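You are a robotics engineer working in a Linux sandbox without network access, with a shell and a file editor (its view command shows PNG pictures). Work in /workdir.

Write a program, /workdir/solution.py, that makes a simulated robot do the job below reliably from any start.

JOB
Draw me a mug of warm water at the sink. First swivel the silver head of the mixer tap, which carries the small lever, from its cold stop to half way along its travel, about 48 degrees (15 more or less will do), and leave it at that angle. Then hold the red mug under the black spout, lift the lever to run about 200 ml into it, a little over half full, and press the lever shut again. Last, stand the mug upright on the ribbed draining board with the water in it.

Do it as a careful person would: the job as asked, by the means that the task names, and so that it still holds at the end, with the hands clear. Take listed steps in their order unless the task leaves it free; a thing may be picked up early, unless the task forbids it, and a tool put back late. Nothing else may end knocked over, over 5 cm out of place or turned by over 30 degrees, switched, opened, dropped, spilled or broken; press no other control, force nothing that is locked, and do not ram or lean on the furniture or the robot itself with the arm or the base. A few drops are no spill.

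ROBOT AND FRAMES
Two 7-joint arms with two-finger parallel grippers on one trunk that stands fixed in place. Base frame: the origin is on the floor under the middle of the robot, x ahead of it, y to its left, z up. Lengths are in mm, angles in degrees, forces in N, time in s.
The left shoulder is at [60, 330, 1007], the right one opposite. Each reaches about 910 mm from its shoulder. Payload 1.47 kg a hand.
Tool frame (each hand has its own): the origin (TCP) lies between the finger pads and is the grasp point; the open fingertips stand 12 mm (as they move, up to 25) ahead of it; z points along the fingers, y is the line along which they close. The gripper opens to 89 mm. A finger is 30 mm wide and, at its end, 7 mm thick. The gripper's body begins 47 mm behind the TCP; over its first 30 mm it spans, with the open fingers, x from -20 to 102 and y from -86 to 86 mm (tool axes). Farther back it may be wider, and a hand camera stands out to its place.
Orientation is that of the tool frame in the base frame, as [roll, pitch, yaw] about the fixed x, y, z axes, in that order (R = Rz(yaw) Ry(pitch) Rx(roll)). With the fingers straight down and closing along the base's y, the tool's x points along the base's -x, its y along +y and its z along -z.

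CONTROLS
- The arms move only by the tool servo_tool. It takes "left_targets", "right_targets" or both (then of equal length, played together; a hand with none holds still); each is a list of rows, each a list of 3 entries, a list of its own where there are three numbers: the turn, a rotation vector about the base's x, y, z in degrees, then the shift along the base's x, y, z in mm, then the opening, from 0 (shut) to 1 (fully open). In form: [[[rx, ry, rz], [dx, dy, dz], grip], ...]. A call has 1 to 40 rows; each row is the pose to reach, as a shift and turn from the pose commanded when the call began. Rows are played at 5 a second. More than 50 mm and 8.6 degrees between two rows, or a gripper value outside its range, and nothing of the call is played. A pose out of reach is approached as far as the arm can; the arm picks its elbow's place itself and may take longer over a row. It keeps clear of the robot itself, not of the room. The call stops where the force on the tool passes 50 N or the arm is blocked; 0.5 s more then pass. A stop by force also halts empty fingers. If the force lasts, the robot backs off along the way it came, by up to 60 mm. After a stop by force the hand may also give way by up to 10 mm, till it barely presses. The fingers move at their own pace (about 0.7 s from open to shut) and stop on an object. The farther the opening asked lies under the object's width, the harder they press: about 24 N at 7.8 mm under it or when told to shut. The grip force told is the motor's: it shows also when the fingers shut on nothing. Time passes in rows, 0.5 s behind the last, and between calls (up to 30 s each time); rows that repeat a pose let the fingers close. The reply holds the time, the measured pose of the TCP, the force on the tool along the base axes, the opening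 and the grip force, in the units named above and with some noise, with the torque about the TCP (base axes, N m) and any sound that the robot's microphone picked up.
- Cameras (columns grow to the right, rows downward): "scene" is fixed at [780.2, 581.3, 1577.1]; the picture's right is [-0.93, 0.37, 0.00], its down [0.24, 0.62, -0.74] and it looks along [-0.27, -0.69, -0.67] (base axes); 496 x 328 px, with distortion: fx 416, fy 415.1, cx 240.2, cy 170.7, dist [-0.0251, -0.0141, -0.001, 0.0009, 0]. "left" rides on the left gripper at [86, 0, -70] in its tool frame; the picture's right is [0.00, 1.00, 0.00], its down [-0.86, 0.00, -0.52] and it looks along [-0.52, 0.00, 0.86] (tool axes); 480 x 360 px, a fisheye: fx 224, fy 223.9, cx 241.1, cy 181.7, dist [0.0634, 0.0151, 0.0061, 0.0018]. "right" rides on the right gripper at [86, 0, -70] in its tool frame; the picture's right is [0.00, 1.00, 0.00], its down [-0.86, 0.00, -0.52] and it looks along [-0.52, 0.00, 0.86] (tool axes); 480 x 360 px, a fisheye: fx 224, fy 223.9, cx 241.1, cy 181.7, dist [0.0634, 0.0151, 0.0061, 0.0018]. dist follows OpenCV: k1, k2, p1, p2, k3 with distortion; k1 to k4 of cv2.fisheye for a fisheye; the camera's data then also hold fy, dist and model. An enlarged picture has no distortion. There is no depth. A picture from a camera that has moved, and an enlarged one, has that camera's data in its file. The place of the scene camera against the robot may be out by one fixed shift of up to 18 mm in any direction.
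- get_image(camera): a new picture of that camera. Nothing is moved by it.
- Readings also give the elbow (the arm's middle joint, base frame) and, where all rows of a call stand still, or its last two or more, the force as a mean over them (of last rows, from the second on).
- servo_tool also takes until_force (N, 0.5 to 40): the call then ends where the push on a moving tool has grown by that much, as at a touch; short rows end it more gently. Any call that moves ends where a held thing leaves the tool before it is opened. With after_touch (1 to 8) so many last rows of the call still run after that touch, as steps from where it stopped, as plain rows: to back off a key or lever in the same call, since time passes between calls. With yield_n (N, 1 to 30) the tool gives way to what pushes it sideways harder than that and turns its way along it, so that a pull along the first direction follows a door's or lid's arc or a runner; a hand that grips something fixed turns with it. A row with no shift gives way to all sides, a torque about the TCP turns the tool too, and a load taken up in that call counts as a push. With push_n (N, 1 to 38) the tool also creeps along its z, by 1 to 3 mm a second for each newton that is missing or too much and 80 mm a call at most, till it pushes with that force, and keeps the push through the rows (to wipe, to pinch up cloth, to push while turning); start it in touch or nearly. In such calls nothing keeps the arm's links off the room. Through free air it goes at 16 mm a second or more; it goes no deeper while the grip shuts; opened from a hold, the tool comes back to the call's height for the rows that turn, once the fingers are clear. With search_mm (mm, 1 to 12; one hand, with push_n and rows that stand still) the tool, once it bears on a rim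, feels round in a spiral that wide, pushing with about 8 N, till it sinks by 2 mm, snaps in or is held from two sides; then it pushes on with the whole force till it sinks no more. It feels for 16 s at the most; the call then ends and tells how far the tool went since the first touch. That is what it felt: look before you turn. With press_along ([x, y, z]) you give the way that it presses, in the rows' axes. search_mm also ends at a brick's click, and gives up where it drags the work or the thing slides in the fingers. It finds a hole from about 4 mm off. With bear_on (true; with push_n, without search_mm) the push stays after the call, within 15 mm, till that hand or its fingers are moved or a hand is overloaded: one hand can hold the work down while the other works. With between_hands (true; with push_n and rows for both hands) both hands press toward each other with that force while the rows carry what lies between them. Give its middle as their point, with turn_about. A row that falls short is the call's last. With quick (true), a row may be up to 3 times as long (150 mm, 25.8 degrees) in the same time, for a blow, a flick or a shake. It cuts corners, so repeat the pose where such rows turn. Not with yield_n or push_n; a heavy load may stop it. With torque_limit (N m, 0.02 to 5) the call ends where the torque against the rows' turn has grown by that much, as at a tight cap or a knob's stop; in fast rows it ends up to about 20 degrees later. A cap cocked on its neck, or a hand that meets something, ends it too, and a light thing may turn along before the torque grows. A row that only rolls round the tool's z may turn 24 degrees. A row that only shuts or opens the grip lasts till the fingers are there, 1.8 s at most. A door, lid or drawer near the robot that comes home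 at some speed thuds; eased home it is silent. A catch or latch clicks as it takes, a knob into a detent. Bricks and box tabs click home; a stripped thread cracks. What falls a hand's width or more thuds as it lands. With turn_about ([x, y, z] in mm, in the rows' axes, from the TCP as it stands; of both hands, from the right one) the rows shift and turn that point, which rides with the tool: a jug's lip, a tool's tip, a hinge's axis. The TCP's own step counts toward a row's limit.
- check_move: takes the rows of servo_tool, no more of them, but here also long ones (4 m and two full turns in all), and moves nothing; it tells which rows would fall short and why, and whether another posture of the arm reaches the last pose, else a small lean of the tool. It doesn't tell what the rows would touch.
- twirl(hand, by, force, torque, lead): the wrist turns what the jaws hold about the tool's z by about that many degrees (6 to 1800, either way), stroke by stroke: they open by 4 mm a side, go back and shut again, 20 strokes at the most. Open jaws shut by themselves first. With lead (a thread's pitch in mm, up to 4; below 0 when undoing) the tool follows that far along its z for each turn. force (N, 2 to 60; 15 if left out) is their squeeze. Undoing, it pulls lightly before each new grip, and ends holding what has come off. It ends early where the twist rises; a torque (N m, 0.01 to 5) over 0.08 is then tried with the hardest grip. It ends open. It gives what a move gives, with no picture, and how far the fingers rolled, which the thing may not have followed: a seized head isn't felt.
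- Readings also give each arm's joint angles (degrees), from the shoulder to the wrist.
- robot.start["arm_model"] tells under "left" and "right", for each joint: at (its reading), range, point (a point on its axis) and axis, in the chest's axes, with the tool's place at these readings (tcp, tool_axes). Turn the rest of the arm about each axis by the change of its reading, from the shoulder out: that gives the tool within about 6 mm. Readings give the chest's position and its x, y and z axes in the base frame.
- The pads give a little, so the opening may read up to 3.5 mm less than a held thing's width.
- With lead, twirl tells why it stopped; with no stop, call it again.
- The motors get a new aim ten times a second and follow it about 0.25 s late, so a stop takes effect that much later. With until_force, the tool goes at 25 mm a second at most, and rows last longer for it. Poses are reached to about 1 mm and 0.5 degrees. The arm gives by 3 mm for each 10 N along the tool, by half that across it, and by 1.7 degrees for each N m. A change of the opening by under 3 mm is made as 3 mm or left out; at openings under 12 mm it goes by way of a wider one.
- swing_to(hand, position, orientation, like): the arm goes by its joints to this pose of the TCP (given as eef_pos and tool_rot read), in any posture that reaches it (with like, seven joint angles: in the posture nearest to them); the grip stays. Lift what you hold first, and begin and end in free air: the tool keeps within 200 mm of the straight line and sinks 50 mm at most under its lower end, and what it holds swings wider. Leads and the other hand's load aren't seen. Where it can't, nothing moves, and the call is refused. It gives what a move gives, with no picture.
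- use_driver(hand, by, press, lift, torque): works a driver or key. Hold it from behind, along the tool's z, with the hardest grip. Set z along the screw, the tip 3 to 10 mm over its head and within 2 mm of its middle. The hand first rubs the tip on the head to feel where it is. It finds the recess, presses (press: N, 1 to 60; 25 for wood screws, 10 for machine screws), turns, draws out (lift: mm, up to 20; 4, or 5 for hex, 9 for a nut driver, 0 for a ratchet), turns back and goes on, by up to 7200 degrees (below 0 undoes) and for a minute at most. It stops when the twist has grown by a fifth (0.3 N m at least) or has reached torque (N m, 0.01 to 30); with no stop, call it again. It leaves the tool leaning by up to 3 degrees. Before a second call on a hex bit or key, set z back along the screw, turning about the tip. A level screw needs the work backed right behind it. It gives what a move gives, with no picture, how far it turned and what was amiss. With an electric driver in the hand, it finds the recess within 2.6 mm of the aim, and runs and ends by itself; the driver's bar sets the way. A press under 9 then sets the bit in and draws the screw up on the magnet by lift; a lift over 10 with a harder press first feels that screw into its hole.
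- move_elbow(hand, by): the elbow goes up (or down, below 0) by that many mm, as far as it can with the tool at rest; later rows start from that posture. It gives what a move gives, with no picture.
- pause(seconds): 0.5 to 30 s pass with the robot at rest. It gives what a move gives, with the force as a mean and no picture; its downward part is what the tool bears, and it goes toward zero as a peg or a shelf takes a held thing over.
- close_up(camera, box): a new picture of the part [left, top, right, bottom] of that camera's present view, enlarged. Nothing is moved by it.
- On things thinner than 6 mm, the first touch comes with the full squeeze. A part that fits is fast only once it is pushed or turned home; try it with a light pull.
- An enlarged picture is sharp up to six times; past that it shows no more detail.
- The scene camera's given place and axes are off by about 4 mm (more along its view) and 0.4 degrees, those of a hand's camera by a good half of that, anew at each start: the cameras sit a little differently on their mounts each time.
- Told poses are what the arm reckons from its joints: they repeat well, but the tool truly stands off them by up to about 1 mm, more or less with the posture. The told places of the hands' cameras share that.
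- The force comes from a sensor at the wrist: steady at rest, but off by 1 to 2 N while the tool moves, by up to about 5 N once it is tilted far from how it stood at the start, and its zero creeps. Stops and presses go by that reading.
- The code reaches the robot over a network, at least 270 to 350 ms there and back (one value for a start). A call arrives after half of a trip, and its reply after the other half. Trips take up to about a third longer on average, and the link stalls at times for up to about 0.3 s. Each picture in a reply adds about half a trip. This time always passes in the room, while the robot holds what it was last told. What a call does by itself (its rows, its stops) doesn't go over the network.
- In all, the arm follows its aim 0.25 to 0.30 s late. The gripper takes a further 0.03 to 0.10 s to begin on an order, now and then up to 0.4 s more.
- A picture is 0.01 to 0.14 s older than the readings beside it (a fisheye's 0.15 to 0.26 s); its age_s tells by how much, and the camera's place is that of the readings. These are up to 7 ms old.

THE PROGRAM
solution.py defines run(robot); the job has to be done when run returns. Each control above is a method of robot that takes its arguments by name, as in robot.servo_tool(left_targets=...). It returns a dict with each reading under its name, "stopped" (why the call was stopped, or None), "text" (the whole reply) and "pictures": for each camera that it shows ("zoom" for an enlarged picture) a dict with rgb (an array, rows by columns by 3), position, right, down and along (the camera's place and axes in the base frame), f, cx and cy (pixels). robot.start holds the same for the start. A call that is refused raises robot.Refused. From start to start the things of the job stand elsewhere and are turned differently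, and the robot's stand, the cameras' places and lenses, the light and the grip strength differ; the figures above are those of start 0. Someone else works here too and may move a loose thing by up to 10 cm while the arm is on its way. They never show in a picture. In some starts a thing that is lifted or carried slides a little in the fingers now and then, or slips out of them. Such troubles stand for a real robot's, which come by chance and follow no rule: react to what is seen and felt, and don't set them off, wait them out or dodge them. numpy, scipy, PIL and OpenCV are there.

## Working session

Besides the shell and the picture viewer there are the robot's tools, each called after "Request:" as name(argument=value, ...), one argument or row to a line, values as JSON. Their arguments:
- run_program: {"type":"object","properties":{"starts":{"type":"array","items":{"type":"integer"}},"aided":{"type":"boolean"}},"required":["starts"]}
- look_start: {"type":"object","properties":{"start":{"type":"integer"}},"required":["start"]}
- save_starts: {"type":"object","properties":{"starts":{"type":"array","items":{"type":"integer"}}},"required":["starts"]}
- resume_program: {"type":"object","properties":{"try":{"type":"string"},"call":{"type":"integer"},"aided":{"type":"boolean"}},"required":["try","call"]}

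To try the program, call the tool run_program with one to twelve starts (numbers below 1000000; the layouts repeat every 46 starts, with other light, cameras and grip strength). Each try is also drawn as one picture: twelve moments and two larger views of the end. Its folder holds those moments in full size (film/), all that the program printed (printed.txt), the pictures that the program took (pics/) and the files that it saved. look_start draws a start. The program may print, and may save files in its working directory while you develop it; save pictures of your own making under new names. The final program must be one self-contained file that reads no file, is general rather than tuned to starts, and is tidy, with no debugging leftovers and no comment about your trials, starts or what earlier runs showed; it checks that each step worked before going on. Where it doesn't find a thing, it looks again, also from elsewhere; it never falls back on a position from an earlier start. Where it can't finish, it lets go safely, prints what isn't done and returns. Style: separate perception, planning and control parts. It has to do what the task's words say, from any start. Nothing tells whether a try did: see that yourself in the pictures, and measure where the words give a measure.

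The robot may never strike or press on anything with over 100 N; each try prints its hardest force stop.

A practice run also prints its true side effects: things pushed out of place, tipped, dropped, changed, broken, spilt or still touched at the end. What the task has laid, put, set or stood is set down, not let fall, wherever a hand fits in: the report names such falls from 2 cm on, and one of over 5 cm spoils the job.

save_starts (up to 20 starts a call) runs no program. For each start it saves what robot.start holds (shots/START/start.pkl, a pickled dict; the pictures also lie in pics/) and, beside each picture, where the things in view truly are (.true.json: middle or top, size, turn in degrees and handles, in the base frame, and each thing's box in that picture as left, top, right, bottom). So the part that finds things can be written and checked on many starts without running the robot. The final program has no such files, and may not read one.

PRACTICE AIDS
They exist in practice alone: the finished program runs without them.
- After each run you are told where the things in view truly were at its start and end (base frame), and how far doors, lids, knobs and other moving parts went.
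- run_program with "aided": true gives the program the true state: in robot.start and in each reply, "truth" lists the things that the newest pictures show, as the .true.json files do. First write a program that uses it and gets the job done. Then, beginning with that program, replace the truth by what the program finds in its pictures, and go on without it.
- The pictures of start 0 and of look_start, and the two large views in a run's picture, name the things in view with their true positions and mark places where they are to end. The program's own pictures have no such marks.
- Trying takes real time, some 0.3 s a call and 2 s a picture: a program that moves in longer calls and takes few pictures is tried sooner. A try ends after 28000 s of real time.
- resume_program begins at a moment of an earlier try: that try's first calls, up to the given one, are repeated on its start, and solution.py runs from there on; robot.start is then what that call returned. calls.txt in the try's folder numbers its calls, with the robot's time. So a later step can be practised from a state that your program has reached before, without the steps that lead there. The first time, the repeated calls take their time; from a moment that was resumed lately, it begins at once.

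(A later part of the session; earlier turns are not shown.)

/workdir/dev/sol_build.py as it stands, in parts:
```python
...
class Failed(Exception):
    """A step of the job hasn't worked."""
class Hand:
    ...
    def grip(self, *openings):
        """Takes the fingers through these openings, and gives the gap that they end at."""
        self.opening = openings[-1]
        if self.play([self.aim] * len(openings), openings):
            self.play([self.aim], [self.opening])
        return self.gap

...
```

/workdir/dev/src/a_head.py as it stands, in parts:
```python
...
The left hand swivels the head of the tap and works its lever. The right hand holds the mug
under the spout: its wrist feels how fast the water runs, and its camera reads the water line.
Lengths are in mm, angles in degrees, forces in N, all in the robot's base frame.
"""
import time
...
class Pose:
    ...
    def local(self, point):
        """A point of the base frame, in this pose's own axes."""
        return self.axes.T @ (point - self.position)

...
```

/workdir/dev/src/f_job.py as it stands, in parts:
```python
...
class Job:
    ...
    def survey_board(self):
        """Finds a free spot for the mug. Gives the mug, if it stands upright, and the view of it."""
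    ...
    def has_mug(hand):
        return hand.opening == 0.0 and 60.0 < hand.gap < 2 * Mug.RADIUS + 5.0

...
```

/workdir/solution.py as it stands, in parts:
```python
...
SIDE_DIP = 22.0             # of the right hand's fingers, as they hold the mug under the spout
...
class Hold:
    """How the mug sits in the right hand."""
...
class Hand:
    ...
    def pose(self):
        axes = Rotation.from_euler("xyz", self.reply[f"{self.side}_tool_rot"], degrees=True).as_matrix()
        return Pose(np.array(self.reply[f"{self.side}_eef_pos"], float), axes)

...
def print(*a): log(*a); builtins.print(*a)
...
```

```bash
cd /workdir/dev; cat src/f_job.py
```

```text
# ======================================================================================
# The job
# ======================================================================================

class Job:
    NEWTONS_PER_ML = 0.00981
    USUAL_FLOW = 21.0       # ml a second; counts till the flow has been weighed
    SHUTTING_LAG = 1.2      # seconds of flow between the last picture and the last drop

    def __init__(self, robot):
        self.left, self.right = Hand(robot, "left"), Hand(robot, "right")
        self.tap = None
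        self.head_angle = None
        self.place = None       # the free spot of the board where the mug is to stand
        self.hold = None        # how the mug sits in the right hand, while that hand has it
        self.dropped = False
        self.lever_lift = 12.0
        self.water = 0.0
        self.head_set = self.mug_stood = False

    @property
    def mug_filled(self):
        return self.water > WATER - 30.0

    def left_undone(self):
        steps = (("swivel the head to warm", self.head_set), ("run the water into the mug", self.mug_filled),
                 ("stand the full mug on the draining board", self.mug_stood))
        return [step for step, done in steps if not done]

    def do(self):
        self.right.swing(*RIGHT_REST)
        self.find_tap()
        self.set_head()
        for _ in range(10):
            mug, view = self.survey_board()
            try:
                if mug is None:
                    self.rescue_mug()
                elif not suits_side_grip(mug):
                    self.present_mug(mug, view)
                else:
                    self.serve_mug(mug)
                    return
            except Failed as failure:
                print(f"Trying again: {failure}.")
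        raise Failed("too many tries with the mug")

    # ---- the head of the tap

    def find_tap(self):
        """Finds the tap from afar, then measures it from close by. Ends before its head."""
        left, views = self.left, []
        for lookouts in TAP_LOOKOUTS:
            for lookout in lookouts:
                left.swing(*lookout)
                views.append(left.look())
            tap = search_tap(views)
            if tap:
                break
        else:
            raise Failed("the tap wasn't found")
        left.move(beside_tap(tap)[0], opening=left.FULL_GAP)
        whole = left.look()
        close = left.enlarge(whole, tap.at(10.0, -10.0, 45.0), 75.0)
        yaws = [yaw for yaw in (rib_yaw(view, tap) for view in (whole, *views)) if yaw is not None]
        if not yaws:
            raise Failed("the ribs of the draining board weren't found")
        tap = replace(tap, yaw=yaws[0])
        left.move(*way_to_head(tap), opening=64.0)
        views += [whole, close, left.look()]
        if left.mount_error is not None:
            for view in views:
                view.correct(left.mount_error)
        self.tap = refine_tap(views, tap, (5.0, 3.0, 2.0))
        if self.tap is None:
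            raise Failed("the tap looks different from close by")
        angle = head_angle(close, self.tap)
        self.head_angle = angle if angle is not None and angle > 10.0 else 0.0

    def read_head(self):
        """Draws back from the head and looks at its lever, if need be from more places than one."""
        left, tap = self.left, self.tap
        passing, _ = way_to_head(tap)
        beside, _ = beside_tap(tap)
        for way in ((passing, beside), (passing,), (beside, beside.shifted(60.0 * heading(tap.yaw + 90.0)))):
            left.move(*way)
            angle = head_angle(left.enlarge(left.look(), tap.at(-9.0, 0.0, 45.0), 75.0), tap)
            if angle is not None:
                if way[-1] is not beside:
                    left.move(beside)
                return angle
        raise Failed("the tap's lever can't be made out")

    def swivel_head(self):
        """Grips the head, turns it to warm and lets go. Begins and ends before the head."""
        left, tap = self.left, self.tap
        grip, *swivel = head_swivel(tap, self.head_angle)
        left.move(grip.backed(30.0), step=30.0)
        try:
            if left.feel_toward(grip, 8.0):
                raise Failed("the fingers met something on their way to the head")
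            gap = left.grip(*(tap.HEAD_WIDTH + np.array([10.0, 6.5, 3.0, -0.5, -4.0, -10.0])))
            if abs(gap - tap.HEAD_WIDTH) > 4.0:
                raise Failed("the fingers missed the head")
            left.move(*swivel, step=25.0)
        except Failed as failure:
            print(f"Looking again: {failure}.")
        left.grip(62.0)
        left.move(left.aim.backed(33.0), way_to_head(tap)[1], step=35.0)

    def set_head(self):
        for _ in range(4):
            self.swivel_head()
            self.head_angle = self.read_head()
            print(f"The head stands {self.head_angle:.0f} degrees from its cold stop.")
            if abs(self.head_angle - WARM) < 7.0:
                self.head_set = True
                return
            self.left.move(*way_to_head(self.tap), opening=64.0)
        raise Failed("the head didn't come to stand at warm")

    # ---- finding and gripping the mug

    def spot_mug(self, hand, view=None, on=Tap.WORKTOP):
        """The mug that stands on this level, as this hand's camera sees it from where it is; or None."""
        view = view or hand.look()
        patch = red_patch(view, self.tap, on + 60.0)
        if patch is None:
            return None
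        close = hand.enlarge(view, patch, 115.0)
        rim_level = self.tap.column[2] + on + Mug.HEIGHT
        mug = search_mug(close, at_height(patch, rim_level))
        if mug is None or abs(mug.rim[2] - rim_level) > 15.0:
            return None
        return replace(mug, rim=at_height(mug.rim, rim_level), handle=handle_azimuth(close, mug))

    def survey_board(self):
        """Finds a free spot for the mug. Gives the mug, if it stands upright, and the view of it."""
        for lookout in board_lookouts(self.tap):
            self.left.swing(*lookout)
            view = self.left.look()
            mug = self.spot_mug(self.left, view)
            free = [place for place in standing_places(self.tap) if is_free(view, place, 70.0)]
            if free:
                self.place = free[0]
                if mug and mug.handle is not None:
                    return mug, view
        if self.place is None:
            raise Failed("no free spot was found on the draining board")
        return None, None

    def grip_mug(self, hand, mug, grip_at, distance):
        """Brings the open fingers round the mug, from this far off, and shuts them. Gives its rim."""
        hand.move(grip_at(mug.rim).backed(distance), opening=hand.FULL_GAP)
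        seen = self.spot_mug(hand)
        if seen is None or level_distance(seen.rim, mug.rim) > 15.0:
            raise Failed("the mug has moved")
        grip = grip_at(seen.rim)
        hand.move(grip.backed(distance - 12.0))
        if hand.feel_toward(grip, 5.0):
            raise Failed("the fingers met something on their way to the mug")
        between = refine_mug(hand.look(), seen)
        if between is None or level_distance(between.rim, seen.rim) > 6.0:
            raise Failed("the mug isn't between the fingers")
        hand.grip(0.0)
        if not self.has_mug(hand):
            raise Failed("the fingers missed the mug")
        return between.rim

    @staticmethod
    def has_mug(hand):
        return hand.opening == 0.0 and 60.0 < hand.gap < 2 * Mug.RADIUS + 5.0

    def present_mug(self, mug, view):
        """The left hand stands the mug on the free spot, with its handle away from the right arm."""
        left = self.left
        goal = self.place + Mug.HEIGHT * UP
        twist = wrap(bearing("right", goal) - mug.handle)
        azimuth = top_grip_azimuth(mug, twist)
        start, end = top_grip(mug.rim, azimuth), top_grip(goal, azimuth + twist)
        way = np.linspace(at_height(mug.rim, self.tap.worktop), self.place, 8)
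        lift = (14.0 if all(is_free(view, foot, 50.0) for foot in way) else CARRYING_LIFT) * UP
        try:
            rim = self.grip_mug(left, mug, lambda rim: top_grip(rim, azimuth), 67.0)
            left.move(left.aim.shifted(lift), step=8.0)
            lifted = refine_mug(left.look(), Mug(rim + lift, UP))
            if lifted is None or lifted.rim[2] < rim[2] + lift[2] - 7.0:
                raise Failed("the mug slid in the fingers")
            left.move(*(Pose(start.toward(end, share).position + lift, tool_axes(azimuth + share * twist, 90))
                        for share in np.linspace(0.0, 1.0, 5)[1:]), step=40.0)
        finally:
            if self.has_mug(left):
                left.feel_toward(left.aim.shifted(-lift - 8.0 * UP), 4.0, step=3.0)
            left.grip(left.FULL_GAP)
            left.move(left.aim.raised_to(self.tap.rim_level + 60.0), step=25.0)

    # ---- carrying the mug

    def serve_mug(self, mug):
        """The right hand takes the mug, holds it under the spout and stands it on the board."""
        self.left.swing(*LEFT_REST)
        for pose, posture in side_stations(mug.rim):
            self.right.swing(pose, posture)
        spot = mug.rim
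        try:
            self.take_mug()
            spot = self.place
            if not self.mug_filled:
                self.fill_mug()
        finally:
            self.carry_back(spot)
            self.set_mug_down()
            mug = self.withdraw(spot)
        if mug is None or level_distance(mug.rim, self.place) > 35.0 or self.dropped:
            raise Failed("the mug didn't come to stand at its place")
        if not self.mug_filled:
            raise Failed("the mug isn't full enough")
        self.mug_stood = True
        print(f"The mug stands on the draining board with {self.water:.0f} ml in it.")

    @property
    def held_rim(self):
        pose = self.right.pose
        return pose.position + pose.axes @ self.hold.rim

    def check_hold(self):
        """Sees how full the mug is and how it sits in the right hand. Tells whether it sits well."""
        right = self.right
        if not self.has_mug(right):
            self.hold, self.dropped, self.water = None, True, 0.0
            raise Failed("the mug has left the fingers")
        view = right.look()
        mug = search_held_mug(view, self.held_rim)
        if mug is None:
            return False
        self.water = water_in(view, mug) or self.water
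        self.hold = replace(self.hold, rim=right.pose.local(mug.rim))
        return mug.rim[2] > right.pose.position[2] + 12.0 and mug.lean < 8.0

    def carry(self, *rims):
        """Takes the mug's rim through these points. Tells whether the mug still sits well."""
        try:
            self.right.move(*(self.hold.carrying(rim) for rim in rims), step=24.0)
        except Failed:
            self.check_hold()
            return False
        return self.check_hold()

    def take_mug(self):
        """Grips the mug from the side and lifts it."""
        right = self.right
        mug = self.spot_mug(right)
        if mug is None or mug.handle is None or not suits_side_grip(mug, slack=5.0):
            raise Failed("the mug has moved")
        rim = self.grip_mug(right, mug, side_grip, 70.0)
        self.hold, self.dropped = Hold(right.pose.local(rim), SIDE_DIP), False
        if not self.carry(at_height(rim, self.tap.rim_level + CARRYING_LIFT)):
            raise Failed("the mug has slid in the fingers")

    def fill_mug(self):
        high, beside, under = way_to_spout(self.tap)
        if not (self.carry(high, beside) and self.carry(under)):
            raise Failed("the mug has slid in the fingers")
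        self.draw_water()

    def carry_back(self, spot):
        """Takes the mug, as long as it is in the hand, to above this spot."""
        high, beside, _ = way_to_spout(self.tap)
        with suppress(Failed):
            for _ in range(5):
                if self.hold is None or level_distance(self.held_rim, spot) < 20.0:
                    return
                if level_distance(self.held_rim, self.tap.outlet) < 70.0:
                    self.carry(beside)
                else:
                    self.carry(at_height(self.held_rim, high[2]), at_height(spot, high[2]))

    def set_mug_down(self):
        """Lowers the mug, if it is in the hand, till it stands, and opens the fingers."""
        right = self.right
        if self.hold is not None:
            for depth in (10.0, 160.0):
                goal = at_height(self.held_rim, self.tap.rim_level - depth)
                if right.feel_toward(self.hold.carrying(goal), 4.0, step=3.5):
                    break
            self.hold, self.dropped = None, not self.has_mug(right)
        right.grip(right.FULL_GAP)

    def withdraw(self, spot):
        """Takes the empty right hand to its rest. Gives the mug as it was seen on the way."""
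        right = self.right
        midway, (above, _) = side_stations(at_height(spot, self.tap.rim_level))
        if level_distance(right.aim.position, self.tap.outlet) < 70.0:
            right.move(side_grip(way_to_spout(self.tap)[1]))
        if right.aim.position[2] < above.position[2] - 10.0:
            clear = right.aim if self.dropped else right.aim.backed(70.0)
            right.move(clear, clear.raised_to(above.position[2]), step=25.0)
        right.move(above)
        mug = self.spot_mug(right)
        right.swing(*midway)
        right.swing(*RIGHT_REST)
        return mug

    # ---- a mug that has fallen into the bowl

    def search_bowl(self):
        """The mug, standing or lying, as the right hand's camera sees it from three sides."""
        right, views = self.right, []
        for azimuth in (130.0, -110.0, 10.0):
            right.swing(*over_bowl(self.tap, azimuth))
            views.append(right.look())
            mug = self.spot_mug(right, views[-1], on=Tap.BOWL_FLOOR)
            if mug and mug.handle is not None:
                return mug
        mug = search_lying_mug(views, self.tap)
        if mug is None:
            raise Failed("the mug wasn't found, neither on the worktop nor in the bowl")
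        return mug

    @contextmanager
    def gripping_in_bowl(self, grip):
        """Goes down and grips the mug. Afterwards the hand goes up again; after a failure, without it."""
        right = self.right
        try:
            right.move(over_bowl(self.tap, grip.camera_side)[0], grip.backed(60.0), step=30.0, opening=right.FULL_GAP)
            if right.feel_toward(grip, 5.0) and np.linalg.norm(right.pose.position - grip.position) > 7.0:
                raise Failed("the fingers met something on their way to the mug")
            right.grip(0.0)
            if not self.has_mug(right):
                raise Failed("the fingers missed the mug")
            yield
        except Failed:
            right.grip(right.FULL_GAP)
            raise
        finally:
            right.move(right.aim.backed(55.0), over_bowl(self.tap, right.aim.camera_side)[0], step=30.0)

    def ready_mug_in_bowl(self):
        """Gives the mug once it stands, or lies on the clear floor with its rim ahead."""
        right = self.right
        for _ in range(8):
            mug = self.search_bowl()
            shift, twist = lie_error(self.tap, mug)
            if not mug.lies or np.linalg.norm(shift) < 45.0 and abs(twist) < 18.0:
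                return mug
            grip, *way = way_to_clear_floor(self.tap, mug)
            with self.gripping_in_bowl(grip):
                right.move(*way, step=25.0)
                right.feel_toward(right.aim.shifted(-45.0 * UP), 4.0, step=3.0)
                right.grip(right.FULL_GAP)
        raise Failed("the mug didn't come to lie ready in the bowl")

    def rescue_mug(self):
        """The right hand takes the mug out of the bowl and stands it on the board."""
        right = self.right
        self.left.swing(*LEFT_REST)
        try:
            mug = self.ready_mug_in_bowl()
            grip, dip = lifting_grip(self.tap, mug)
            with self.gripping_in_bowl(grip):
                hold = Hold(right.pose.local(mug.rim), dip)
        finally:
            right.swing(*RIGHT_REST)
        stations = side_stations(self.place + Mug.HEIGHT * UP)[:2 if mug.lies else 1]
        for pose, posture in stations:
            right.swing(pose, posture)
        self.hold = hold
        self.carry_back(self.place)
        self.set_mug_down()
        right.move(right.aim.backed(0.0 if self.dropped else 70.0), stations[-1][0], step=30.0)
        for pose, posture in (*stations[:-1], RIGHT_REST):
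            right.swing(pose, posture)

    # ---- the water

    def work_lever(self, lift):
        self.left.move(lever_grip(self.tap, self.head_angle, lift), step=20.0)

    def weigh_water(self, seconds):
        """The time, and the load on the right hand counted in ml: only its changes tell anything."""
        load = self.right.weigh(seconds) / self.NEWTONS_PER_ML
        return self.right.time, load

    def run_water(self):
        """Lifts the lever till the water runs well, and returns when it is time to shut it.

        The flow is weighed. What it adds up to counts only as long as no water line shows.
        """
        while self.lever_lift < 23.0:
            self.work_lever(self.lever_lift)
            before, flow, weighings = self.water, self.USUAL_FLOW, []
            while flow > 8.0:
                time_left = (WATER - self.water) / flow - self.SHUTTING_LAG
                if time_left < 2.2:
                    time.sleep(max(time_left, 0.0))
                    self.water = WATER
                    return
                weighings.append(self.weigh_water(0.5))
                if len(weighings) > 2:
                    times, loads = np.transpose(weighings)
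                    flow = max(theilslopes(loads, times)[0], 0.0)
                self.water = before + flow * (self.right.time - self.left.time)
                if not self.check_hold():
                    return
            self.lever_lift += 2.5
        raise Failed("no water reaches the mug")

    def shut_lever(self):
        """Presses the lever home, and makes sure that the water has stopped."""
        for lift in (-5.0, -6.0, -7.5):
            with suppress(Failed):
                self.work_lever(lift)
                (_, first), (_, second) = self.weigh_water(1.0), self.weigh_water(1.0)
                if second < first + 8.0:
                    return
        raise Failed("the tap still runs")

    def draw_water(self):
        """The left hand works the lever, while the right holds the mug under the spout."""
        left, tap = self.left, self.tap
        beside, posture = beside_tap(tap)
        passing = way_to_head(tap)[0].shifted(25.0 * UP)
        grip = lever_grip(tap, self.head_angle, 0.0)
        before = grip.backed(45.0).shifted(6.0 * heading(tap.yaw + 90.0))
        left.swing(beside, posture)
        try:
            left.move(passing, before, opening=36.0)
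            if left.feel_toward(grip, 8.0) or not 5.0 < left.grip(0.0) < 15.0:
                raise Failed("the fingers missed the lever")
            for _ in range(4):
                if not self.check_hold() or self.mug_filled:
                    break
                try:
                    self.run_water()
                finally:
                    self.shut_lever()
        finally:
            left.grip(36.0)
            left.move(before, passing, beside)
            left.swing(*LEFT_REST)


def run(robot):
    job = Job(robot)
    try:
        job.do()
    except Failed as failure:
        print(f"Stopped: {failure}. Not done: {'; '.join(job.left_undone())}.")
```

```bash
cd /workdir/dev; python - <<'E'
import re
p='src/f_job.py'; s=open(p).read()
def rep(a,b):
    global s
    assert s.count(a)==1,(a,s.count(a))
    s=s.replace(a,b)
rep('''    SHUTTING_LAG = 1.2      # seconds of flow between the last picture and the last drop
''','''    SHUTTING_LAG = 1.2      # seconds of flow between the last picture and the last drop
    ROUNDS = 20             # of looking for the mug and doing what it needs next
''')
rep('''        for _ in range(10):
            mug, view = self.survey_board()''','''        for _ in range(self.ROUNDS):
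            mug, view = self.survey_board()''')
rep('''    def check_hold(self):
        """Sees how full the mug is and how it sits in the right hand. Tells whether it sits well."""
        right = self.right
        if not self.has_mug(right):
            self.hold, self.dropped, self.water = None, True, 0.0
            raise Failed("the mug has left the fingers")
''','''    def has_lost_mug(self):
        """Whether the mug has slipped out of the right hand. If so, its water no longer counts."""
        self.dropped = not self.has_mug(self.right)
        if self.dropped:
            self.hold, self.water = None, 0.0
        return self.dropped

    def check_hold(self):
        """Sees how full the mug is and how it sits in the right hand. Tells whether it sits well."""
        right = self.right
        if self.has_lost_mug():
            raise Failed("the mug has left the fingers")
''')
rep('''            self.hold, self.dropped = None, not self.has_mug(right)
        right.grip(right.FULL_GAP)
''','''            if not self.has_lost_mug():
                self.hold = None
        right.grip(right.FULL_GAP)
''')
open(p,'w').write(s)
E
grep -n "dropped" src/*.py; awk 'length>120{print FILENAME": "FNR": "length}' src/*.py
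```

```text
src/f_job.py:19:        self.dropped = False
src/f_job.py:217:        if mug is None or level_distance(mug.rim, self.place) > 35.0 or self.dropped:
src/f_job.py:231:        self.dropped = not self.has_mug(self.right)
src/f_job.py:232:        if self.dropped:
src/f_job.py:234:        return self.dropped
src/f_job.py:265:        self.hold, self.dropped = Hold(right.pose.local(rim), SIDE_DIP), False
src/f_job.py:306:            clear = right.aim if self.dropped else right.aim.backed(70.0)
src/f_job.py:380:        right.move(right.aim.backed(0.0 if self.dropped else 70.0), stations[-1][0], step=30.0)
```

```bash
cd /workdir/dev; python - <<'E'
p='src/f_job.py'; s=open(p).read()
def rep(a,b):
    global s
    assert s.count(a)==1,(a,s.count(a))
    s=s.replace(a,b)
rep('''    def has_lost_mug(self):
        """Whether the mug has slipped out of the right hand. If so, its water no longer counts."""
        self.dropped = not self.has_mug(self.right)
        if self.dropped:
            self.hold, self.water = None, 0.0
        return self.dropped
''','''    def feel_for_mug(self):
        """Notes whether the mug has slipped out of the right hand. If so, its water no longer counts."""
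        self.dropped = not self.has_mug(self.right)
        if self.dropped:
            self.hold, self.water = None, 0.0
''')
rep('''        if self.has_lost_mug():
            raise Failed("the mug has left the fingers")
''','''        self.feel_for_mug()
        if self.dropped:
            raise Failed("the mug has left the fingers")
''')
rep('''            if not self.has_lost_mug():
                self.hold = None
''','''            self.feel_for_mug()
            self.hold = None
''')
rep('''        self.hold, self.dropped = Hold(right.pose.local(rim), SIDE_DIP), False
''','''        self.hold = Hold(right.pose.local(rim), SIDE_DIP)
''')
rep('''        spot = mug.rim
        try:''','''        spot, self.dropped = mug.rim, False
        try:''')
open(p,'w').write(s)
p='src/a_head.py'; s=open(p).read()
rep('''under the spout: its wrist feels how fast the water runs, and its camera reads the water line.
''','''under the spout: its wrist feels how fast the water runs, and its camera reads the water line.
A mug that is moved, slides or falls into the bowl is looked for anew and taken up again.
''')
open(p,'w').write(s)
E
./build.sh; cp ../solution.py solution_022.py; cp -r src src_022; tail -20 ../solution.py; python - <<'E'
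import ast,sys
src=open('/workdir/solution.py').read()
t=ast.parse(src)
names=set()
for n in ast.walk(t):
    if isinstance(n,(ast.FunctionDef,ast.ClassDef)): names.add(n.name)
    if isinstance(n,ast.Assign):
        for x in n.targets:
            for y in ast.walk(x):
                if isinstance(y,ast.Name): names.add(y.id)
    if isinstance(n,(ast.Import,ast.ImportFrom)):
        for a in n.names: names.add(a.asname or a.name)
import re
for n in sorted(names):
    if len(re.findall(r'\b'+re.escape(n)+r'\b',src))<2: print('unused',n)
E
```

```text
1287 ../solution.py
                raise Failed("the fingers missed the lever")
            for _ in range(4):
                if not self.check_hold() or self.mug_filled:
                    break
                try:
                    self.run_water()
                finally:
                    self.shut_lever()
        finally:
            left.grip(36.0)
            left.move(before, passing, beside)
            left.swing(*LEFT_REST)


def run(robot):
    job = Job(robot)
    try:
        job.do()
    except Failed as failure:
        print(f"Stopped: {failure}. Not done: {'; '.join(job.left_undone())}.")
```

Request:
run_program(
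  starts=[58,59,60,61,62,63,64,65,66,67,68,69],
)

```text
start 58: the program ran to its end; ended at 160 s after 89 calls; force stops 0; side effects: none; picture: runs/022_start58/film.png
truly, at the start (base frame, mm): tap heat knob middle [747.0, -61.0, 926.0], turned to -0.0 degrees (shut 0.0, open 95.0); mug middle [440.0, 182.0, 907.0], turned -99.0 degrees; draining board top [415.0, 135.0, 860.0], turned -90.0 degrees; tap spout middle [693.0, -114.0, 1106.0], turned to 0.0 degrees (shut -100.0, open 60.0); sponge middle [583.0, 86.0, 880.0]; sponge cloth middle [581.0, 76.0, 865.0], its own corners [[525.0, 167.0, 862.0], [519.0, -12.0, 862.0], [527.0, -11.0, 866.0], [533.0, 168.0, 866.0]], 53% lying open; tap lever middle [749.0, -104.0, 961.0], turned to 0.0 degrees (shut 0.0, open 30.0)
truly, at the end (base frame, mm): tap heat knob middle [747.0, -61.0, 926.0], turned to 49.9 degrees (shut 0.0, open 95.0); mug middle [427.0, 193.0, 907.0], turned 55.0 degrees; draining board top [415.0, 135.0, 860.0], turned -90.0 degrees; pot lid middle [710.0, 449.0, 995.0], turned -90.0 degrees; small burner cap middle [455.0, 449.0, 864.0], turned -90.0 degrees; glass cooker lid middle [854.0, 599.0, 1171.0], turned to 90.0 degrees (shut 0.0, open 91.0); pan support middle [455.0, 449.0, 862.0], turned -90.0 degrees; belly pot middle [710.0, 449.0, 927.0], turned -138.0 degrees; tap spout middle [693.0, -114.0, 1106.0], turned to 0.0 degrees (shut -100.0, open 60.0)
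truly, parts that move: tap heat knob turns from 0 (shut) to 95 (open) degrees: -0 at the start, -0 to 51.1 on the way, 49.9 at the end; tap spout turns from -100 (shut) to 60 (open) degrees: 0 at the start, 0 to 0 on the way, 0 at the end; tap lever turns from 0 (shut) to 30 (open) degrees: 0 at the start, 0 to 6.8 on the way, -0 at the end; glass cooker lid turns from 0 (shut) to 91 (open) degrees: 90 at the start, 90 to 90 on the way, 90 at the end; dish spray trigger turns from 0 (shut) to 20 (open) degrees: -0 at the start, -0 to -0 on the way, -0 at the end; hand soap pump slides from 0 (shut) to 11 (open) mm: -0 at the start, -0 to -0 on the way, -0 at the end; oven knob turns from 0 (shut) to 240 (open) degrees: 0 at the start, 0 to 0 on the way, 0 at the end
The head stands 50 degrees from its cold stop.
The mug stands on the draining board with 196 ml in it.

start 59: the program ran to its end; ended at 154 s after 93 calls; force stops 0; side effects: none; picture: runs/022_start59/film.png
truly, at the start (base frame, mm): tap heat knob middle [697.0, -10.0, 926.0], turned to -0.0 degrees (shut 0.0, open 95.0); mug middle [363.0, 246.0, 907.0], turned 130.0 degrees; draining board top [365.0, 185.0, 860.0], turned -90.0 degrees; tap spout middle [643.0, -64.0, 1106.0], turned to 0.0 degrees (shut -100.0, open 60.0); hand soap pump middle [748.0, -323.0, 999.0], slid to -0.0 (shut 0.0, open 11.0); sponge middle [533.0, 136.0, 880.0]; sponge cloth middle [531.0, 126.0, 865.0], its own corners [[475.0, 217.0, 862.0], [469.0, 38.0, 862.0], [477.0, 40.0, 866.0], [483.0, 218.0, 866.0]], 53% lying open; hand soap bottle middle [749.0, -326.0, 921.0], turned -90.0 degrees; dish spray trigger middle [779.0, -150.0, 1027.0], turned to -0.0 degrees (shut 0.0, open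 20.0); small burner cap middle [405.0, 499.0, 864.0], turned -90.0 degrees; pan support middle [405.0, 499.0, 862.0], turned -90.0 degrees; tap lever middle [699.0, -53.0, 961.0], turned to 0.0 degrees (shut 0.0, open 30.0); oven knob middle [237.0, 425.0, 790.0], turned to 0.0 degrees (shut 0.0, open 240.0)
truly, at the end (base frame, mm): tap heat knob middle [697.0, -10.0, 926.0], turned to 49.4 degrees (shut 0.0, open 95.0); mug middle [376.0, 217.0, 907.0], turned 60.0 degrees; draining board top [365.0, 185.0, 860.0], turned -90.0 degrees; pot lid middle [660.0, 499.0, 995.0], turned -90.0 degrees; glass cooker lid middle [804.0, 649.0, 1171.0], turned to 90.0 degrees (shut 0.0, open 91.0); belly pot middle [660.0, 499.0, 927.0], turned -138.0 degrees; small burner cap middle [405.0, 499.0, 864.0], turned -90.0 degrees; pan support middle [405.0, 499.0, 862.0], turned -90.0 degrees; tap spout middle [643.0, -64.0, 1106.0], turned to 0.0 degrees (shut -100.0, open 60.0); pan support middle [660.0, 499.0, 862.0], turned -90.0 degrees
truly, parts that move: tap heat knob turns from 0 (shut) to 95 (open) degrees: -0 at the start, -0 to 50.6 on the way, 49.4 at the end; tap spout turns from -100 (shut) to 60 (open) degrees: 0 at the start, 0 to 0 on the way, 0 at the end; hand soap pump slides from 0 (shut) to 11 (open) mm: -0 at the start, -0 to -0 on the way, -0 at the end; dish spray trigger turns from 0 (shut) to 20 (open) degrees: -0 at the start, -0 to -0 on the way, -0 at the end; tap lever turns from 0 (shut) to 30 (open) degrees: 0 at the start, 0 to 7.3 on the way, -0 at the end; oven knob turns from 0 (shut) to 240 (open) degrees: 0 at the start, 0 to 0 on the way, 0 at the end; glass cooker lid turns from 0 (shut) to 91 (open) degrees: 90 at the start,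 90 to 90 on the way, 90 at the end
The head stands 50 degrees from its cold stop.
The mug stands on the draining board with 196 ml in it.

start 60: the program ran to its end; ended at 155 s after 91 calls; force stops 0; side effects: none; picture: runs/022_start60/film.png
truly, at the start (base frame, mm): tap heat knob middle [797.0, -11.0, 926.0], turned to -0.0 degrees (shut 0.0, open 95.0); mug middle [487.0, 142.0, 907.0], turned -23.0 degrees; draining board top [465.0, 185.0, 860.0], turned -90.0 degrees; tap spout middle [743.0, -64.0, 1106.0], turned to 0.0 degrees (shut -100.0, open 60.0); sponge middle [633.0, 136.0, 880.0]; sponge cloth middle [631.0, 126.0, 865.0], its own corners [[575.0, 217.0, 862.0], [569.0, 38.0, 862.0], [577.0, 39.0, 866.0], [583.0, 218.0, 866.0]], 53% lying open
truly, at the end (base frame, mm): tap heat knob middle [797.0, -11.0, 926.0], turned to 50.7 degrees (shut 0.0, open 95.0); mug middle [481.0, 155.0, 907.0], turned 48.0 degrees; draining board top [465.0, 185.0, 860.0], turned -90.0 degrees; small burner cap middle [505.0, 499.0, 864.0], turned -90.0 degrees; pot lid middle [760.0, 499.0, 995.0], turned -90.0 degrees; pan support middle [505.0, 499.0, 862.0], turned -90.0 degrees; belly pot middle [760.0, 499.0, 927.0], turned -138.0 degrees
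truly, parts that move: tap heat knob turns from 0 (shut) to 95 (open) degrees: -0 at the start, -0 to 51.7 on the way, 50.7 at the end; tap spout turns from -100 (shut) to 60 (open) degrees: 0 at the start, 0 to 0 on the way, 0 at the end; tap lever turns from 0 (shut) to 30 (open) degrees: 0 at the start, 0 to 7.7 on the way, -0 at the end; dish spray trigger turns from 0 (shut) to 20 (open) degrees: -0 at the start, -0 to -0 on the way, -0 at the end; hand soap pump slides from 0 (shut) to 11 (open) mm: -0 at the start, -0 to -0 on the way, -0 at the end; oven knob turns from 0 (shut) to 240 (open) degrees: 0 at the start, 0 to 0 on the way, 0 at the end
The head stands 50 degrees from its cold stop.
The mug stands on the draining board with 200 ml in it.

start 61: the program ran to its end; ended at 155 s after 93 calls; force stops 0; side effects: none; picture: runs/022_start61/film.png
truly, at the start (base frame, mm): tap heat knob middle [797.0, -10.0, 926.0], turned to -0.0 degrees (shut 0.0, open 95.0); mug middle [440.0, 62.0, 907.0], turned -105.0 degrees; draining board top [465.0, 185.0, 860.0], turned -90.0 degrees; tap spout middle [743.0, -64.0, 1106.0], turned to 0.0 degrees (shut -100.0, open 60.0); sponge middle [633.0, 136.0, 880.0]; sponge cloth middle [631.0, 126.0, 865.0], its own corners [[575.0, 217.0, 862.0], [569.0, 38.0, 862.0], [577.0, 40.0, 866.0], [583.0, 218.0, 866.0]], 53% lying open; oven knob middle [337.0, 425.0, 790.0], turned to 0.0 degrees (shut 0.0, open 240.0)
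truly, at the end (base frame, mm): tap heat knob middle [797.0, -10.0, 926.0], turned to 49.8 degrees (shut 0.0, open 95.0); mug middle [480.0, 154.0, 907.0], turned 49.0 degrees; draining board top [465.0, 185.0, 860.0], turned -90.0 degrees; small burner cap middle [505.0, 499.0, 864.0], turned -90.0 degrees; pot lid middle [760.0, 499.0, 995.0], turned -90.0 degrees; pan support middle [505.0, 499.0, 862.0], turned -90.0 degrees; belly pot middle [760.0, 499.0, 927.0], turned -138.0 degrees
truly, parts that move: tap heat knob turns from 0 (shut) to 95 (open) degrees: -0 at the start, -0 to 50.9 on the way, 49.8 at the end; tap spout turns from -100 (shut) to 60 (open) degrees: 0 at the start, 0 to 0 on the way, 0 at the end; oven knob turns from 0 (shut) to 240 (open) degrees: 0 at the start, 0 to 0 on the way, 0 at the end; tap lever turns from 0 (shut) to 30 (open) degrees: 0 at the start, 0 to 7.6 on the way, -0 at the end; dish spray trigger turns from 0 (shut) to 20 (open) degrees: -0 at the start, -0 to -0 on the way, -0 at the end; hand soap pump slides from 0 (shut) to 11 (open) mm: -0 at the start, -0 to -0 on the way, -0 at the end
The head stands 50 degrees from its cold stop.
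The mug stands on the draining board with 196 ml in it.

start 62: the program ran to its end; ended at 152 s after 91 calls; force stops 0; side effects: none; picture: runs/022_start62/film.png
truly, at the start (base frame, mm): tap heat knob middle [747.0, -11.0, 926.0], turned to -0.0 degrees (shut 0.0, open 95.0); mug middle [426.0, 243.0, 907.0], turned 98.0 degrees; draining board top [415.0, 185.0, 860.0], turned -90.0 degrees; tap spout middle [693.0, -64.0, 1106.0], turned to 0.0 degrees (shut -100.0, open 60.0); sponge middle [583.0, 136.0, 880.0]; sponge cloth middle [581.0, 126.0, 865.0], its own corners [[525.0, 217.0, 862.0], [519.0, 38.0, 862.0], [527.0, 39.0, 866.0], [533.0, 218.0, 866.0]], 53% lying open; tap lever middle [749.0, -54.0, 961.0], turned to 0.0 degrees (shut 0.0, open 30.0); oven knob middle [287.0, 425.0, 790.0], turned to 0.0 degrees (shut 0.0, open 240.0); small burner cap middle [455.0, 499.0, 864.0], turned -90.0 degrees
truly, at the end (base frame, mm): tap heat knob middle [747.0, -11.0, 926.0], turned to 49.1 degrees (shut 0.0, open 95.0); mug middle [430.0, 184.0, 907.0], turned 54.0 degrees; draining board top [415.0, 185.0, 860.0], turned -90.0 degrees; pot lid middle [710.0, 499.0, 995.0], turned -90.0 degrees; small burner cap middle [455.0, 499.0, 864.0], turned -90.0 degrees; pan support middle [455.0, 499.0, 862.0], turned -90.0 degrees; belly pot middle [710.0, 499.0, 927.0], turned -138.0 degrees; glass cooker lid middle [854.0, 649.0, 1171.0], turned to 90.0 degrees (shut 0.0, open 91.0); tap spout middle [693.0, -64.0, 1106.0], turned to 0.0 degrees (shut -100.0, open 60.0)
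truly, parts that move: tap heat knob turns from 0 (shut) to 95 (open) degrees: -0 at the start, -0 to 50.3 on the way, 49.1 at the end; tap spout turns from -100 (shut) to 60 (open) degrees: 0 at the start, 0 to 0 on the way, 0 at the end; tap lever turns from 0 (shut) to 30 (open) degrees: 0 at the start, 0 to 7.4 on the way, 0 at the end; oven knob turns from 0 (shut) to 240 (open) degrees: 0 at the start, 0 to 0 on the way, 0 at the end; dish spray trigger turns from 0 (shut) to 20 (open) degrees: -0 at the start, -0 to -0 on the way, -0 at the end; hand soap pump slides from 0 (shut) to 11 (open) mm: -0 at the start, -0 to -0 on the way, -0 at the end; glass cooker lid turns from 0 (shut) to 91 (open) degrees: 90 at the start, 90 to 90 on the way, 90 at the end
The head stands 49 degrees from its cold stop.
The mug stands on the draining board with 192 ml in it.

start 63: the program ran to its end; ended at 161 s after 91 calls; force stops 0; side effects: none; picture: runs/022_start63/film.png
truly, at the start (base frame, mm): tap heat knob middle [847.0, -61.0, 926.0], turned to -0.0 degrees (shut 0.0, open 95.0); mug middle [458.0, 217.0, 907.0], turned 93.0 degrees; draining board top [515.0, 135.0, 860.0], turned -90.0 degrees
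truly, at the end (base frame, mm): tap heat knob middle [847.0, -61.0, 926.0], turned to 49.4 degrees (shut 0.0, open 95.0); mug middle [531.0, 102.0, 907.0], turned 44.0 degrees; draining board top [515.0, 135.0, 860.0], turned -90.0 degrees; small burner cap middle [555.0, 449.0, 864.0], turned -90.0 degrees; pan support middle [555.0, 449.0, 862.0], turned -90.0 degrees; pot lid middle [810.0, 449.0, 995.0], turned -90.0 degrees
truly, parts that move: tap heat knob turns from 0 (shut) to 95 (open) degrees: -0 at the start, -0 to 51 on the way, 49.4 at the end; tap spout turns from -100 (shut) to 60 (open) degrees: 0 at the start, 0 to 0 on the way, 0 at the end; tap lever turns from 0 (shut) to 30 (open) degrees: 0 at the start, 0 to 8 on the way, -0 at the end; dish spray trigger turns from 0 (shut) to 20 (open) degrees: -0 at the start, -0 to -0 on the way, -0 at the end; hand soap pump slides from 0 (shut) to 11 (open) mm: -0 at the start, -0 to -0 on the way, -0 at the end; oven knob turns from 0 (shut) to 240 (open) degrees: 0 at the start, 0 to 0 on the way, 0 at the end; back right ring knob turns from 0 (shut) to 160 (open) degrees: 0 at the start, 0 to 0 on the way, 0 at the end
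The head stands 50 degrees from its cold stop.
The mug stands on the draining board with 206 ml in it.

start 64: the program ran to its end; ended at 160 s after 95 calls; force stops 0; side effects: none; picture: runs/022_start64/film.png
truly, at the start (base frame, mm): tap heat knob middle [697.0, -111.0, 926.0], turned to -0.0 degrees (shut 0.0, open 95.0); mug middle [376.0, 79.0, 907.0], turned -160.0 degrees; draining board top [365.0, 85.0, 860.0], turned -90.0 degrees; tap spout middle [643.0, -164.0, 1106.0], turned to 0.0 degrees (shut -100.0, open 60.0); sponge middle [533.0, 36.0, 880.0]; sponge cloth middle [531.0, 26.0, 865.0], its own corners [[475.0, 117.0, 862.0], [469.0, -62.0, 862.0], [477.0, -61.0, 866.0], [483.0, 118.0, 866.0]], 53% lying open
truly, at the end (base frame, mm): tap heat knob middle [697.0, -111.0, 926.0], turned to 49.2 degrees (shut 0.0, open 95.0); mug middle [379.0, 159.0, 907.0], turned 57.0 degrees; draining board top [365.0, 85.0, 860.0], turned -90.0 degrees; glass cooker lid middle [804.0, 549.0, 1171.0], turned to 90.0 degrees (shut 0.0, open 91.0); pot lid middle [660.0, 399.0, 995.0], turned -90.0 degrees; tap spout middle [643.0, -164.0, 1106.0], turned to 0.0 degrees (shut -100.0, open 60.0); belly pot middle [660.0, 399.0, 927.0], turned -138.0 degrees; small burner cap middle [405.0, 399.0, 864.0], turned -90.0 degrees; pan support middle [405.0, 399.0, 862.0], turned -90.0 degrees; pan support middle [660.0, 399.0, 862.0], turned -90.0 degrees; large burner cap middle [405.0, 709.0, 864.0], turned -90.0 degrees
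truly, parts that move: tap heat knob turns from 0 (shut) to 95 (open) degrees: -0 at the start, -0 to 50.8 on the way, 49.2 at the end; tap spout turns from -100 (shut) to 60 (open) degrees: 0 at the start, 0 to 0 on the way, 0 at the end; glass cooker lid turns from 0 (shut) to 91 (open) degrees: 90 at the start, 90 to 90 on the way, 90 at the end; tap lever turns from 0 (shut) to 30 (open) degrees: 0 at the start, 0 to 6.5 on the way, -0 at the end; dish spray trigger turns from 0 (shut) to 20 (open) degrees: -0 at the start, -0 to -0 on the way, -0 at the end; hand soap pump slides from 0 (shut) to 11 (open) mm: -0 at the start, -0 to -0 on the way, -0 at the end; oven knob turns from 0 (shut) to 240 (open) degrees: 0 at the start, 0 to 0 on the way, 0 at the end
The head stands 50 degrees from its cold stop.
The mug stands on the draining board with 196 ml in it.

start 65: the program ran to its end; ended at 154 s after 87 calls; force stops 0; side effects: none; picture: runs/022_start65/film.png
truly, at the start (base frame, mm): tap heat knob middle [797.0, -11.0, 926.0], turned to -0.0 degrees (shut 0.0, open 95.0); mug middle [405.0, 180.0, 907.0], turned 146.0 degrees; draining board top [465.0, 185.0, 860.0], turned -90.0 degrees; tap spout middle [743.0, -64.0, 1106.0], turned to 0.0 degrees (shut -100.0, open 60.0); sponge middle [633.0, 136.0, 880.0]; sponge cloth middle [631.0, 126.0, 865.0], its own corners [[575.0, 217.0, 862.0], [569.0, 38.0, 862.0], [577.0, 39.0, 866.0], [583.0, 218.0, 866.0]], 53% lying open
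truly, at the end (base frame, mm): tap heat knob middle [797.0, -11.0, 926.0], turned to 48.6 degrees (shut 0.0, open 95.0); mug middle [482.0, 151.0, 907.0], turned 49.0 degrees; draining board top [465.0, 185.0, 860.0], turned -90.0 degrees; small burner cap middle [505.0, 499.0, 864.0], turned -90.0 degrees; pot lid middle [760.0, 499.0, 995.0], turned -90.0 degrees; pan support middle [505.0, 499.0, 862.0], turned -90.0 degrees; belly pot middle [760.0, 499.0, 927.0], turned -138.0 degrees
truly, parts that move: tap heat knob turns from 0 (shut) to 95 (open) degrees: -0 at the start, -0 to 49.6 on the way, 48.6 at the end; tap spout turns from -100 (shut) to 60 (open) degrees: 0 at the start, 0 to 0 on the way, 0 at the end; tap lever turns from 0 (shut) to 30 (open) degrees: 0 at the start, 0 to 7.6 on the way, -0 at the end; dish spray trigger turns from 0 (shut) to 20 (open) degrees: -0 at the start, -0 to -0 on the way, -0 at the end; hand soap pump slides from 0 (shut) to 11 (open) mm: -0 at the start, -0 to -0 on the way, -0 at the end; oven knob turns from 0 (shut) to 240 (open) degrees: 0 at the start, 0 to 0 on the way, 0 at the end
The head stands 48 degrees from its cold stop.
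The mug stands on the draining board with 202 ml in it.

start 66: the program ran to its end; ended at 156 s after 89 calls; force stops 0; side effects: none; picture: runs/022_start66/film.png
truly, at the start (base frame, mm): tap heat knob middle [797.0, -11.0, 926.0], turned to -0.0 degrees (shut 0.0, open 95.0); mug middle [404.0, 173.0, 907.0], turned 135.0 degrees; draining board top [465.0, 185.0, 860.0], turned -90.0 degrees; tap spout middle [743.0, -64.0, 1106.0], turned to 0.0 degrees (shut -100.0, open 60.0); sponge middle [633.0, 136.0, 880.0]; sponge cloth middle [631.0, 126.0, 865.0], its own corners [[575.0, 217.0, 862.0], [569.0, 38.0, 862.0], [577.0, 39.0, 866.0], [583.0, 218.0, 866.0]], 53% lying open
truly, at the end (base frame, mm): tap heat knob middle [797.0, -11.0, 926.0], turned to 48.5 degrees (shut 0.0, open 95.0); mug middle [479.0, 156.0, 907.0], turned 53.0 degrees; draining board top [465.0, 185.0, 860.0], turned -90.0 degrees; small burner cap middle [505.0, 499.0, 864.0], turned -90.0 degrees; pot lid middle [760.0, 499.0, 995.0], turned -90.0 degrees; pan support middle [505.0, 499.0, 862.0], turned -90.0 degrees; belly pot middle [760.0, 499.0, 927.0], turned -138.0 degrees
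truly, parts that move: tap heat knob turns from 0 (shut) to 95 (open) degrees: -0 at the start, -0 to 49.8 on the way, 48.5 at the end; tap spout turns from -100 (shut) to 60 (open) degrees: 0 at the start, 0 to 0 on the way, 0 at the end; tap lever turns from 0 (shut) to 30 (open) degrees: 0 at the start, 0 to 7.3 on the way, -0 at the end; dish spray trigger turns from 0 (shut) to 20 (open) degrees: -0 at the start, -0 to -0 on the way, -0 at the end; hand soap pump slides from 0 (shut) to 11 (open) mm: -0 at the start, -0 to -0 on the way, -0 at the end; oven knob turns from 0 (shut) to 240 (open) degrees: 0 at the start, 0 to 0 on the way, 0 at the end
The head stands 49 degrees from its cold stop.
The mug stands on the draining board with 198 ml in it.

start 67: the program ran to its end; ended at 158 s after 91 calls; force stops 0; side effects: none; picture: runs/022_start67/film.png
truly, at the start (base frame, mm): tap heat knob middle [747.0, -11.0, 926.0], turned to -0.0 degrees (shut 0.0, open 95.0); mug middle [400.0, 187.0, 907.0], turned -71.0 degrees; draining board top [415.0, 185.0, 860.0], turned -90.0 degrees; tap spout middle [693.0, -64.0, 1106.0], turned to 0.0 degrees (shut -100.0, open 60.0); sponge middle [583.0, 136.0, 880.0]; sponge cloth middle [581.0, 126.0, 865.0], its own corners [[525.0, 217.0, 862.0], [519.0, 38.0, 862.0], [527.0, 39.0, 866.0], [533.0, 218.0, 866.0]], 53% lying open; oven knob middle [287.0, 425.0, 790.0], turned to 0.0 degrees (shut 0.0, open 240.0); small burner cap middle [455.0, 499.0, 864.0], turned -90.0 degrees; pan support middle [455.0, 499.0, 862.0], turned -90.0 degrees
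truly, at the end (base frame, mm): tap heat knob middle [747.0, -11.0, 926.0], turned to 49.9 degrees (shut 0.0, open 95.0); mug middle [427.0, 199.0, 907.0], turned 55.0 degrees; draining board top [415.0, 185.0, 860.0], turned -90.0 degrees; pot lid middle [710.0, 499.0, 995.0], turned -90.0 degrees; small burner cap middle [455.0, 499.0, 864.0], turned -90.0 degrees; pan support middle [455.0, 499.0, 862.0], turned -90.0 degrees; belly pot middle [710.0, 499.0, 927.0], turned -138.0 degrees; glass cooker lid middle [854.0, 649.0, 1171.0], turned to 90.0 degrees (shut 0.0, open 91.0); tap spout middle [693.0, -64.0, 1106.0], turned to 0.0 degrees (shut -100.0, open 60.0)
truly, parts that move: tap heat knob turns from 0 (shut) to 95 (open) degrees: -0 at the start, -0 to 50.9 on the way, 49.9 at the end; tap spout turns from -100 (shut) to 60 (open) degrees: 0 at the start, 0 to 0 on the way, 0 at the end; oven knob turns from 0 (shut) to 240 (open) degrees: 0 at the start, 0 to 0 on the way, 0 at the end; tap lever turns from 0 (shut) to 30 (open) degrees: 0 at the start, 0 to 7.3 on the way, -0 at the end; dish spray trigger turns from 0 (shut) to 20 (open) degrees: -0 at the start, -0 to -0 on the way, -0 at the end; hand soap pump slides from 0 (shut) to 11 (open) mm: -0 at the start, -0 to -0 on the way, -0 at the end; glass cooker lid turns from 0 (shut) to 91 (open) degrees: 90 at the start, 90 to 90 on the way, 90 at the end
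The head stands 50 degrees from its cold stop.
The mug stands on the draining board with 194 ml in it.

start 68: the program ran to its end; ended at 154 s after 89 calls; force stops 0; side effects: none; picture: runs/022_start68/film.png
truly, at the start (base frame, mm): tap heat knob middle [797.0, -111.0, 926.0], turned to -0.0 degrees (shut 0.0, open 95.0); mug middle [469.0, 203.0, 907.0], turned -177.0 degrees; draining board top [465.0, 85.0, 860.0], turned -90.0 degrees; tap spout middle [743.0, -164.0, 1106.0], turned to 0.0 degrees (shut -100.0, open 60.0); sponge middle [633.0, 36.0, 880.0]; small burner cap middle [505.0, 399.0, 864.0], turned -90.0 degrees; pan support middle [505.0, 399.0, 862.0], turned -90.0 degrees; oven knob middle [337.0, 325.0, 790.0], turned to 0.0 degrees (shut 0.0, open 240.0); sponge cloth middle [631.0, 26.0, 865.0], its own corners [[575.0, 117.0, 862.0], [569.0, -62.0, 862.0], [577.0, -61.0, 866.0], [583.0, 118.0, 866.0]], 53% lying open
truly, at the end (base frame, mm): tap heat knob middle [797.0, -111.0, 926.0], turned to 49.8 degrees (shut 0.0, open 95.0); mug middle [482.0, 143.0, 907.0], turned 46.0 degrees; draining board top [465.0, 85.0, 860.0], turned -90.0 degrees; small burner cap middle [505.0, 399.0, 864.0], turned -90.0 degrees; pot lid middle [760.0, 399.0, 995.0], turned -90.0 degrees; pan support middle [505.0, 399.0, 862.0], turned -90.0 degrees; glass cooker lid middle [904.0, 549.0, 1171.0], turned to 90.0 degrees (shut 0.0, open 91.0); tap spout middle [743.0, -164.0, 1106.0], turned to 0.0 degrees (shut -100.0, open 60.0); large burner cap middle [505.0, 709.0, 864.0], turned -90.0 degrees; pan support middle [505.0, 709.0, 862.0], turned -90.0 degrees; belly pot middle [760.0, 399.0, 927.0], turned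 -138.0 degrees
truly, parts that move: tap heat knob turns from 0 (shut) to 95 (open) degrees: -0 at the start, -0 to 51.4 on the way, 49.8 at the end; tap spout turns from -100 (shut) to 60 (open) degrees: 0 at the start, 0 to 0 on the way, 0 at the end; oven knob turns from 0 (shut) to 240 (open) degrees: 0 at the start, 0 to 0 on the way, 0 at the end; glass cooker lid turns from 0 (shut) to 91 (open) degrees: 90 at the start, 90 to 90 on the way, 90 at the end; tap lever turns from 0 (shut) to 30 (open) degrees: 0 at the start, 0 to 7.5 on the way, 0 at the end; dish spray trigger turns from 0 (shut) to 20 (open) degrees: -0 at the start, -0 to -0 on the way, -0 at the end; hand soap pump slides from 0 (shut) to 11 (open) mm: -0 at the start, -0 to -0 on the way, -0 at the end; back right ring knob turns from 0 (shut) to 160 (open) degrees: 0 at the start, 0 to 0 on the way, 0 at the end
The head stands 50 degrees from its cold stop.
The mug stands on the draining board with 206 ml in it.

start 69: the program ran to its end; ended at 159 s after 91 calls; force stops 0; side effects: none; picture: runs/022_start69/film.png
truly, at the start (base frame, mm): tap heat knob middle [847.0, -61.0, 926.0], turned to -0.0 degrees (shut 0.0, open 95.0); mug middle [509.0, 94.0, 907.0], turned 151.0 degrees; draining board top [515.0, 135.0, 860.0], turned -90.0 degrees; oven knob middle [387.0, 375.0, 790.0], turned to 0.0 degrees (shut 0.0, open 240.0); sponge middle [683.0, 86.0, 880.0]; tap spout middle [793.0, -114.0, 1106.0], turned to 0.0 degrees (shut -100.0, open 60.0); sponge cloth middle [681.0, 76.0, 865.0], its own corners [[625.0, 167.0, 862.0], [619.0, -12.0, 862.0], [627.0, -11.0, 866.0], [633.0, 168.0, 866.0]], 53% lying open; small burner cap middle [555.0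, 449.0, 864.0], turned -90.0 degrees
truly, at the end (base frame, mm): tap heat knob middle [847.0, -61.0, 926.0], turned to 50.7 degrees (shut 0.0, open 95.0); mug middle [526.0, 101.0, 907.0], turned 43.0 degrees; draining board top [515.0, 135.0, 860.0], turned -90.0 degrees; small burner cap middle [555.0, 449.0, 864.0], turned -90.0 degrees; pan support middle [555.0, 449.0, 862.0], turned -90.0 degrees; pot lid middle [810.0, 449.0, 995.0], turned -90.0 degrees
truly, parts that move: tap heat knob turns from 0 (shut) to 95 (open) degrees: -0 at the start, -0 to 51.8 on the way, 50.7 at the end; oven knob turns from 0 (shut) to 240 (open) degrees: 0 at the start, 0 to 0 on the way, 0 at the end; tap spout turns from -100 (shut) to 60 (open) degrees: 0 at the start, 0 to 0 on the way, 0 at the end; tap lever turns from 0 (shut) to 30 (open) degrees: 0 at the start, 0 to 7.6 on the way, 0 at the end; dish spray trigger turns from 0 (shut) to 20 (open) degrees: -0 at the start, -0 to -0 on the way, -0 at the end; hand soap pump slides from 0 (shut) to 11 (open) mm: -0 at the start, -0 to -0 on the way, -0 at the end
The head stands 51 degrees from its cold stop.
The mug stands on the draining board with 206 ml in it.
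```

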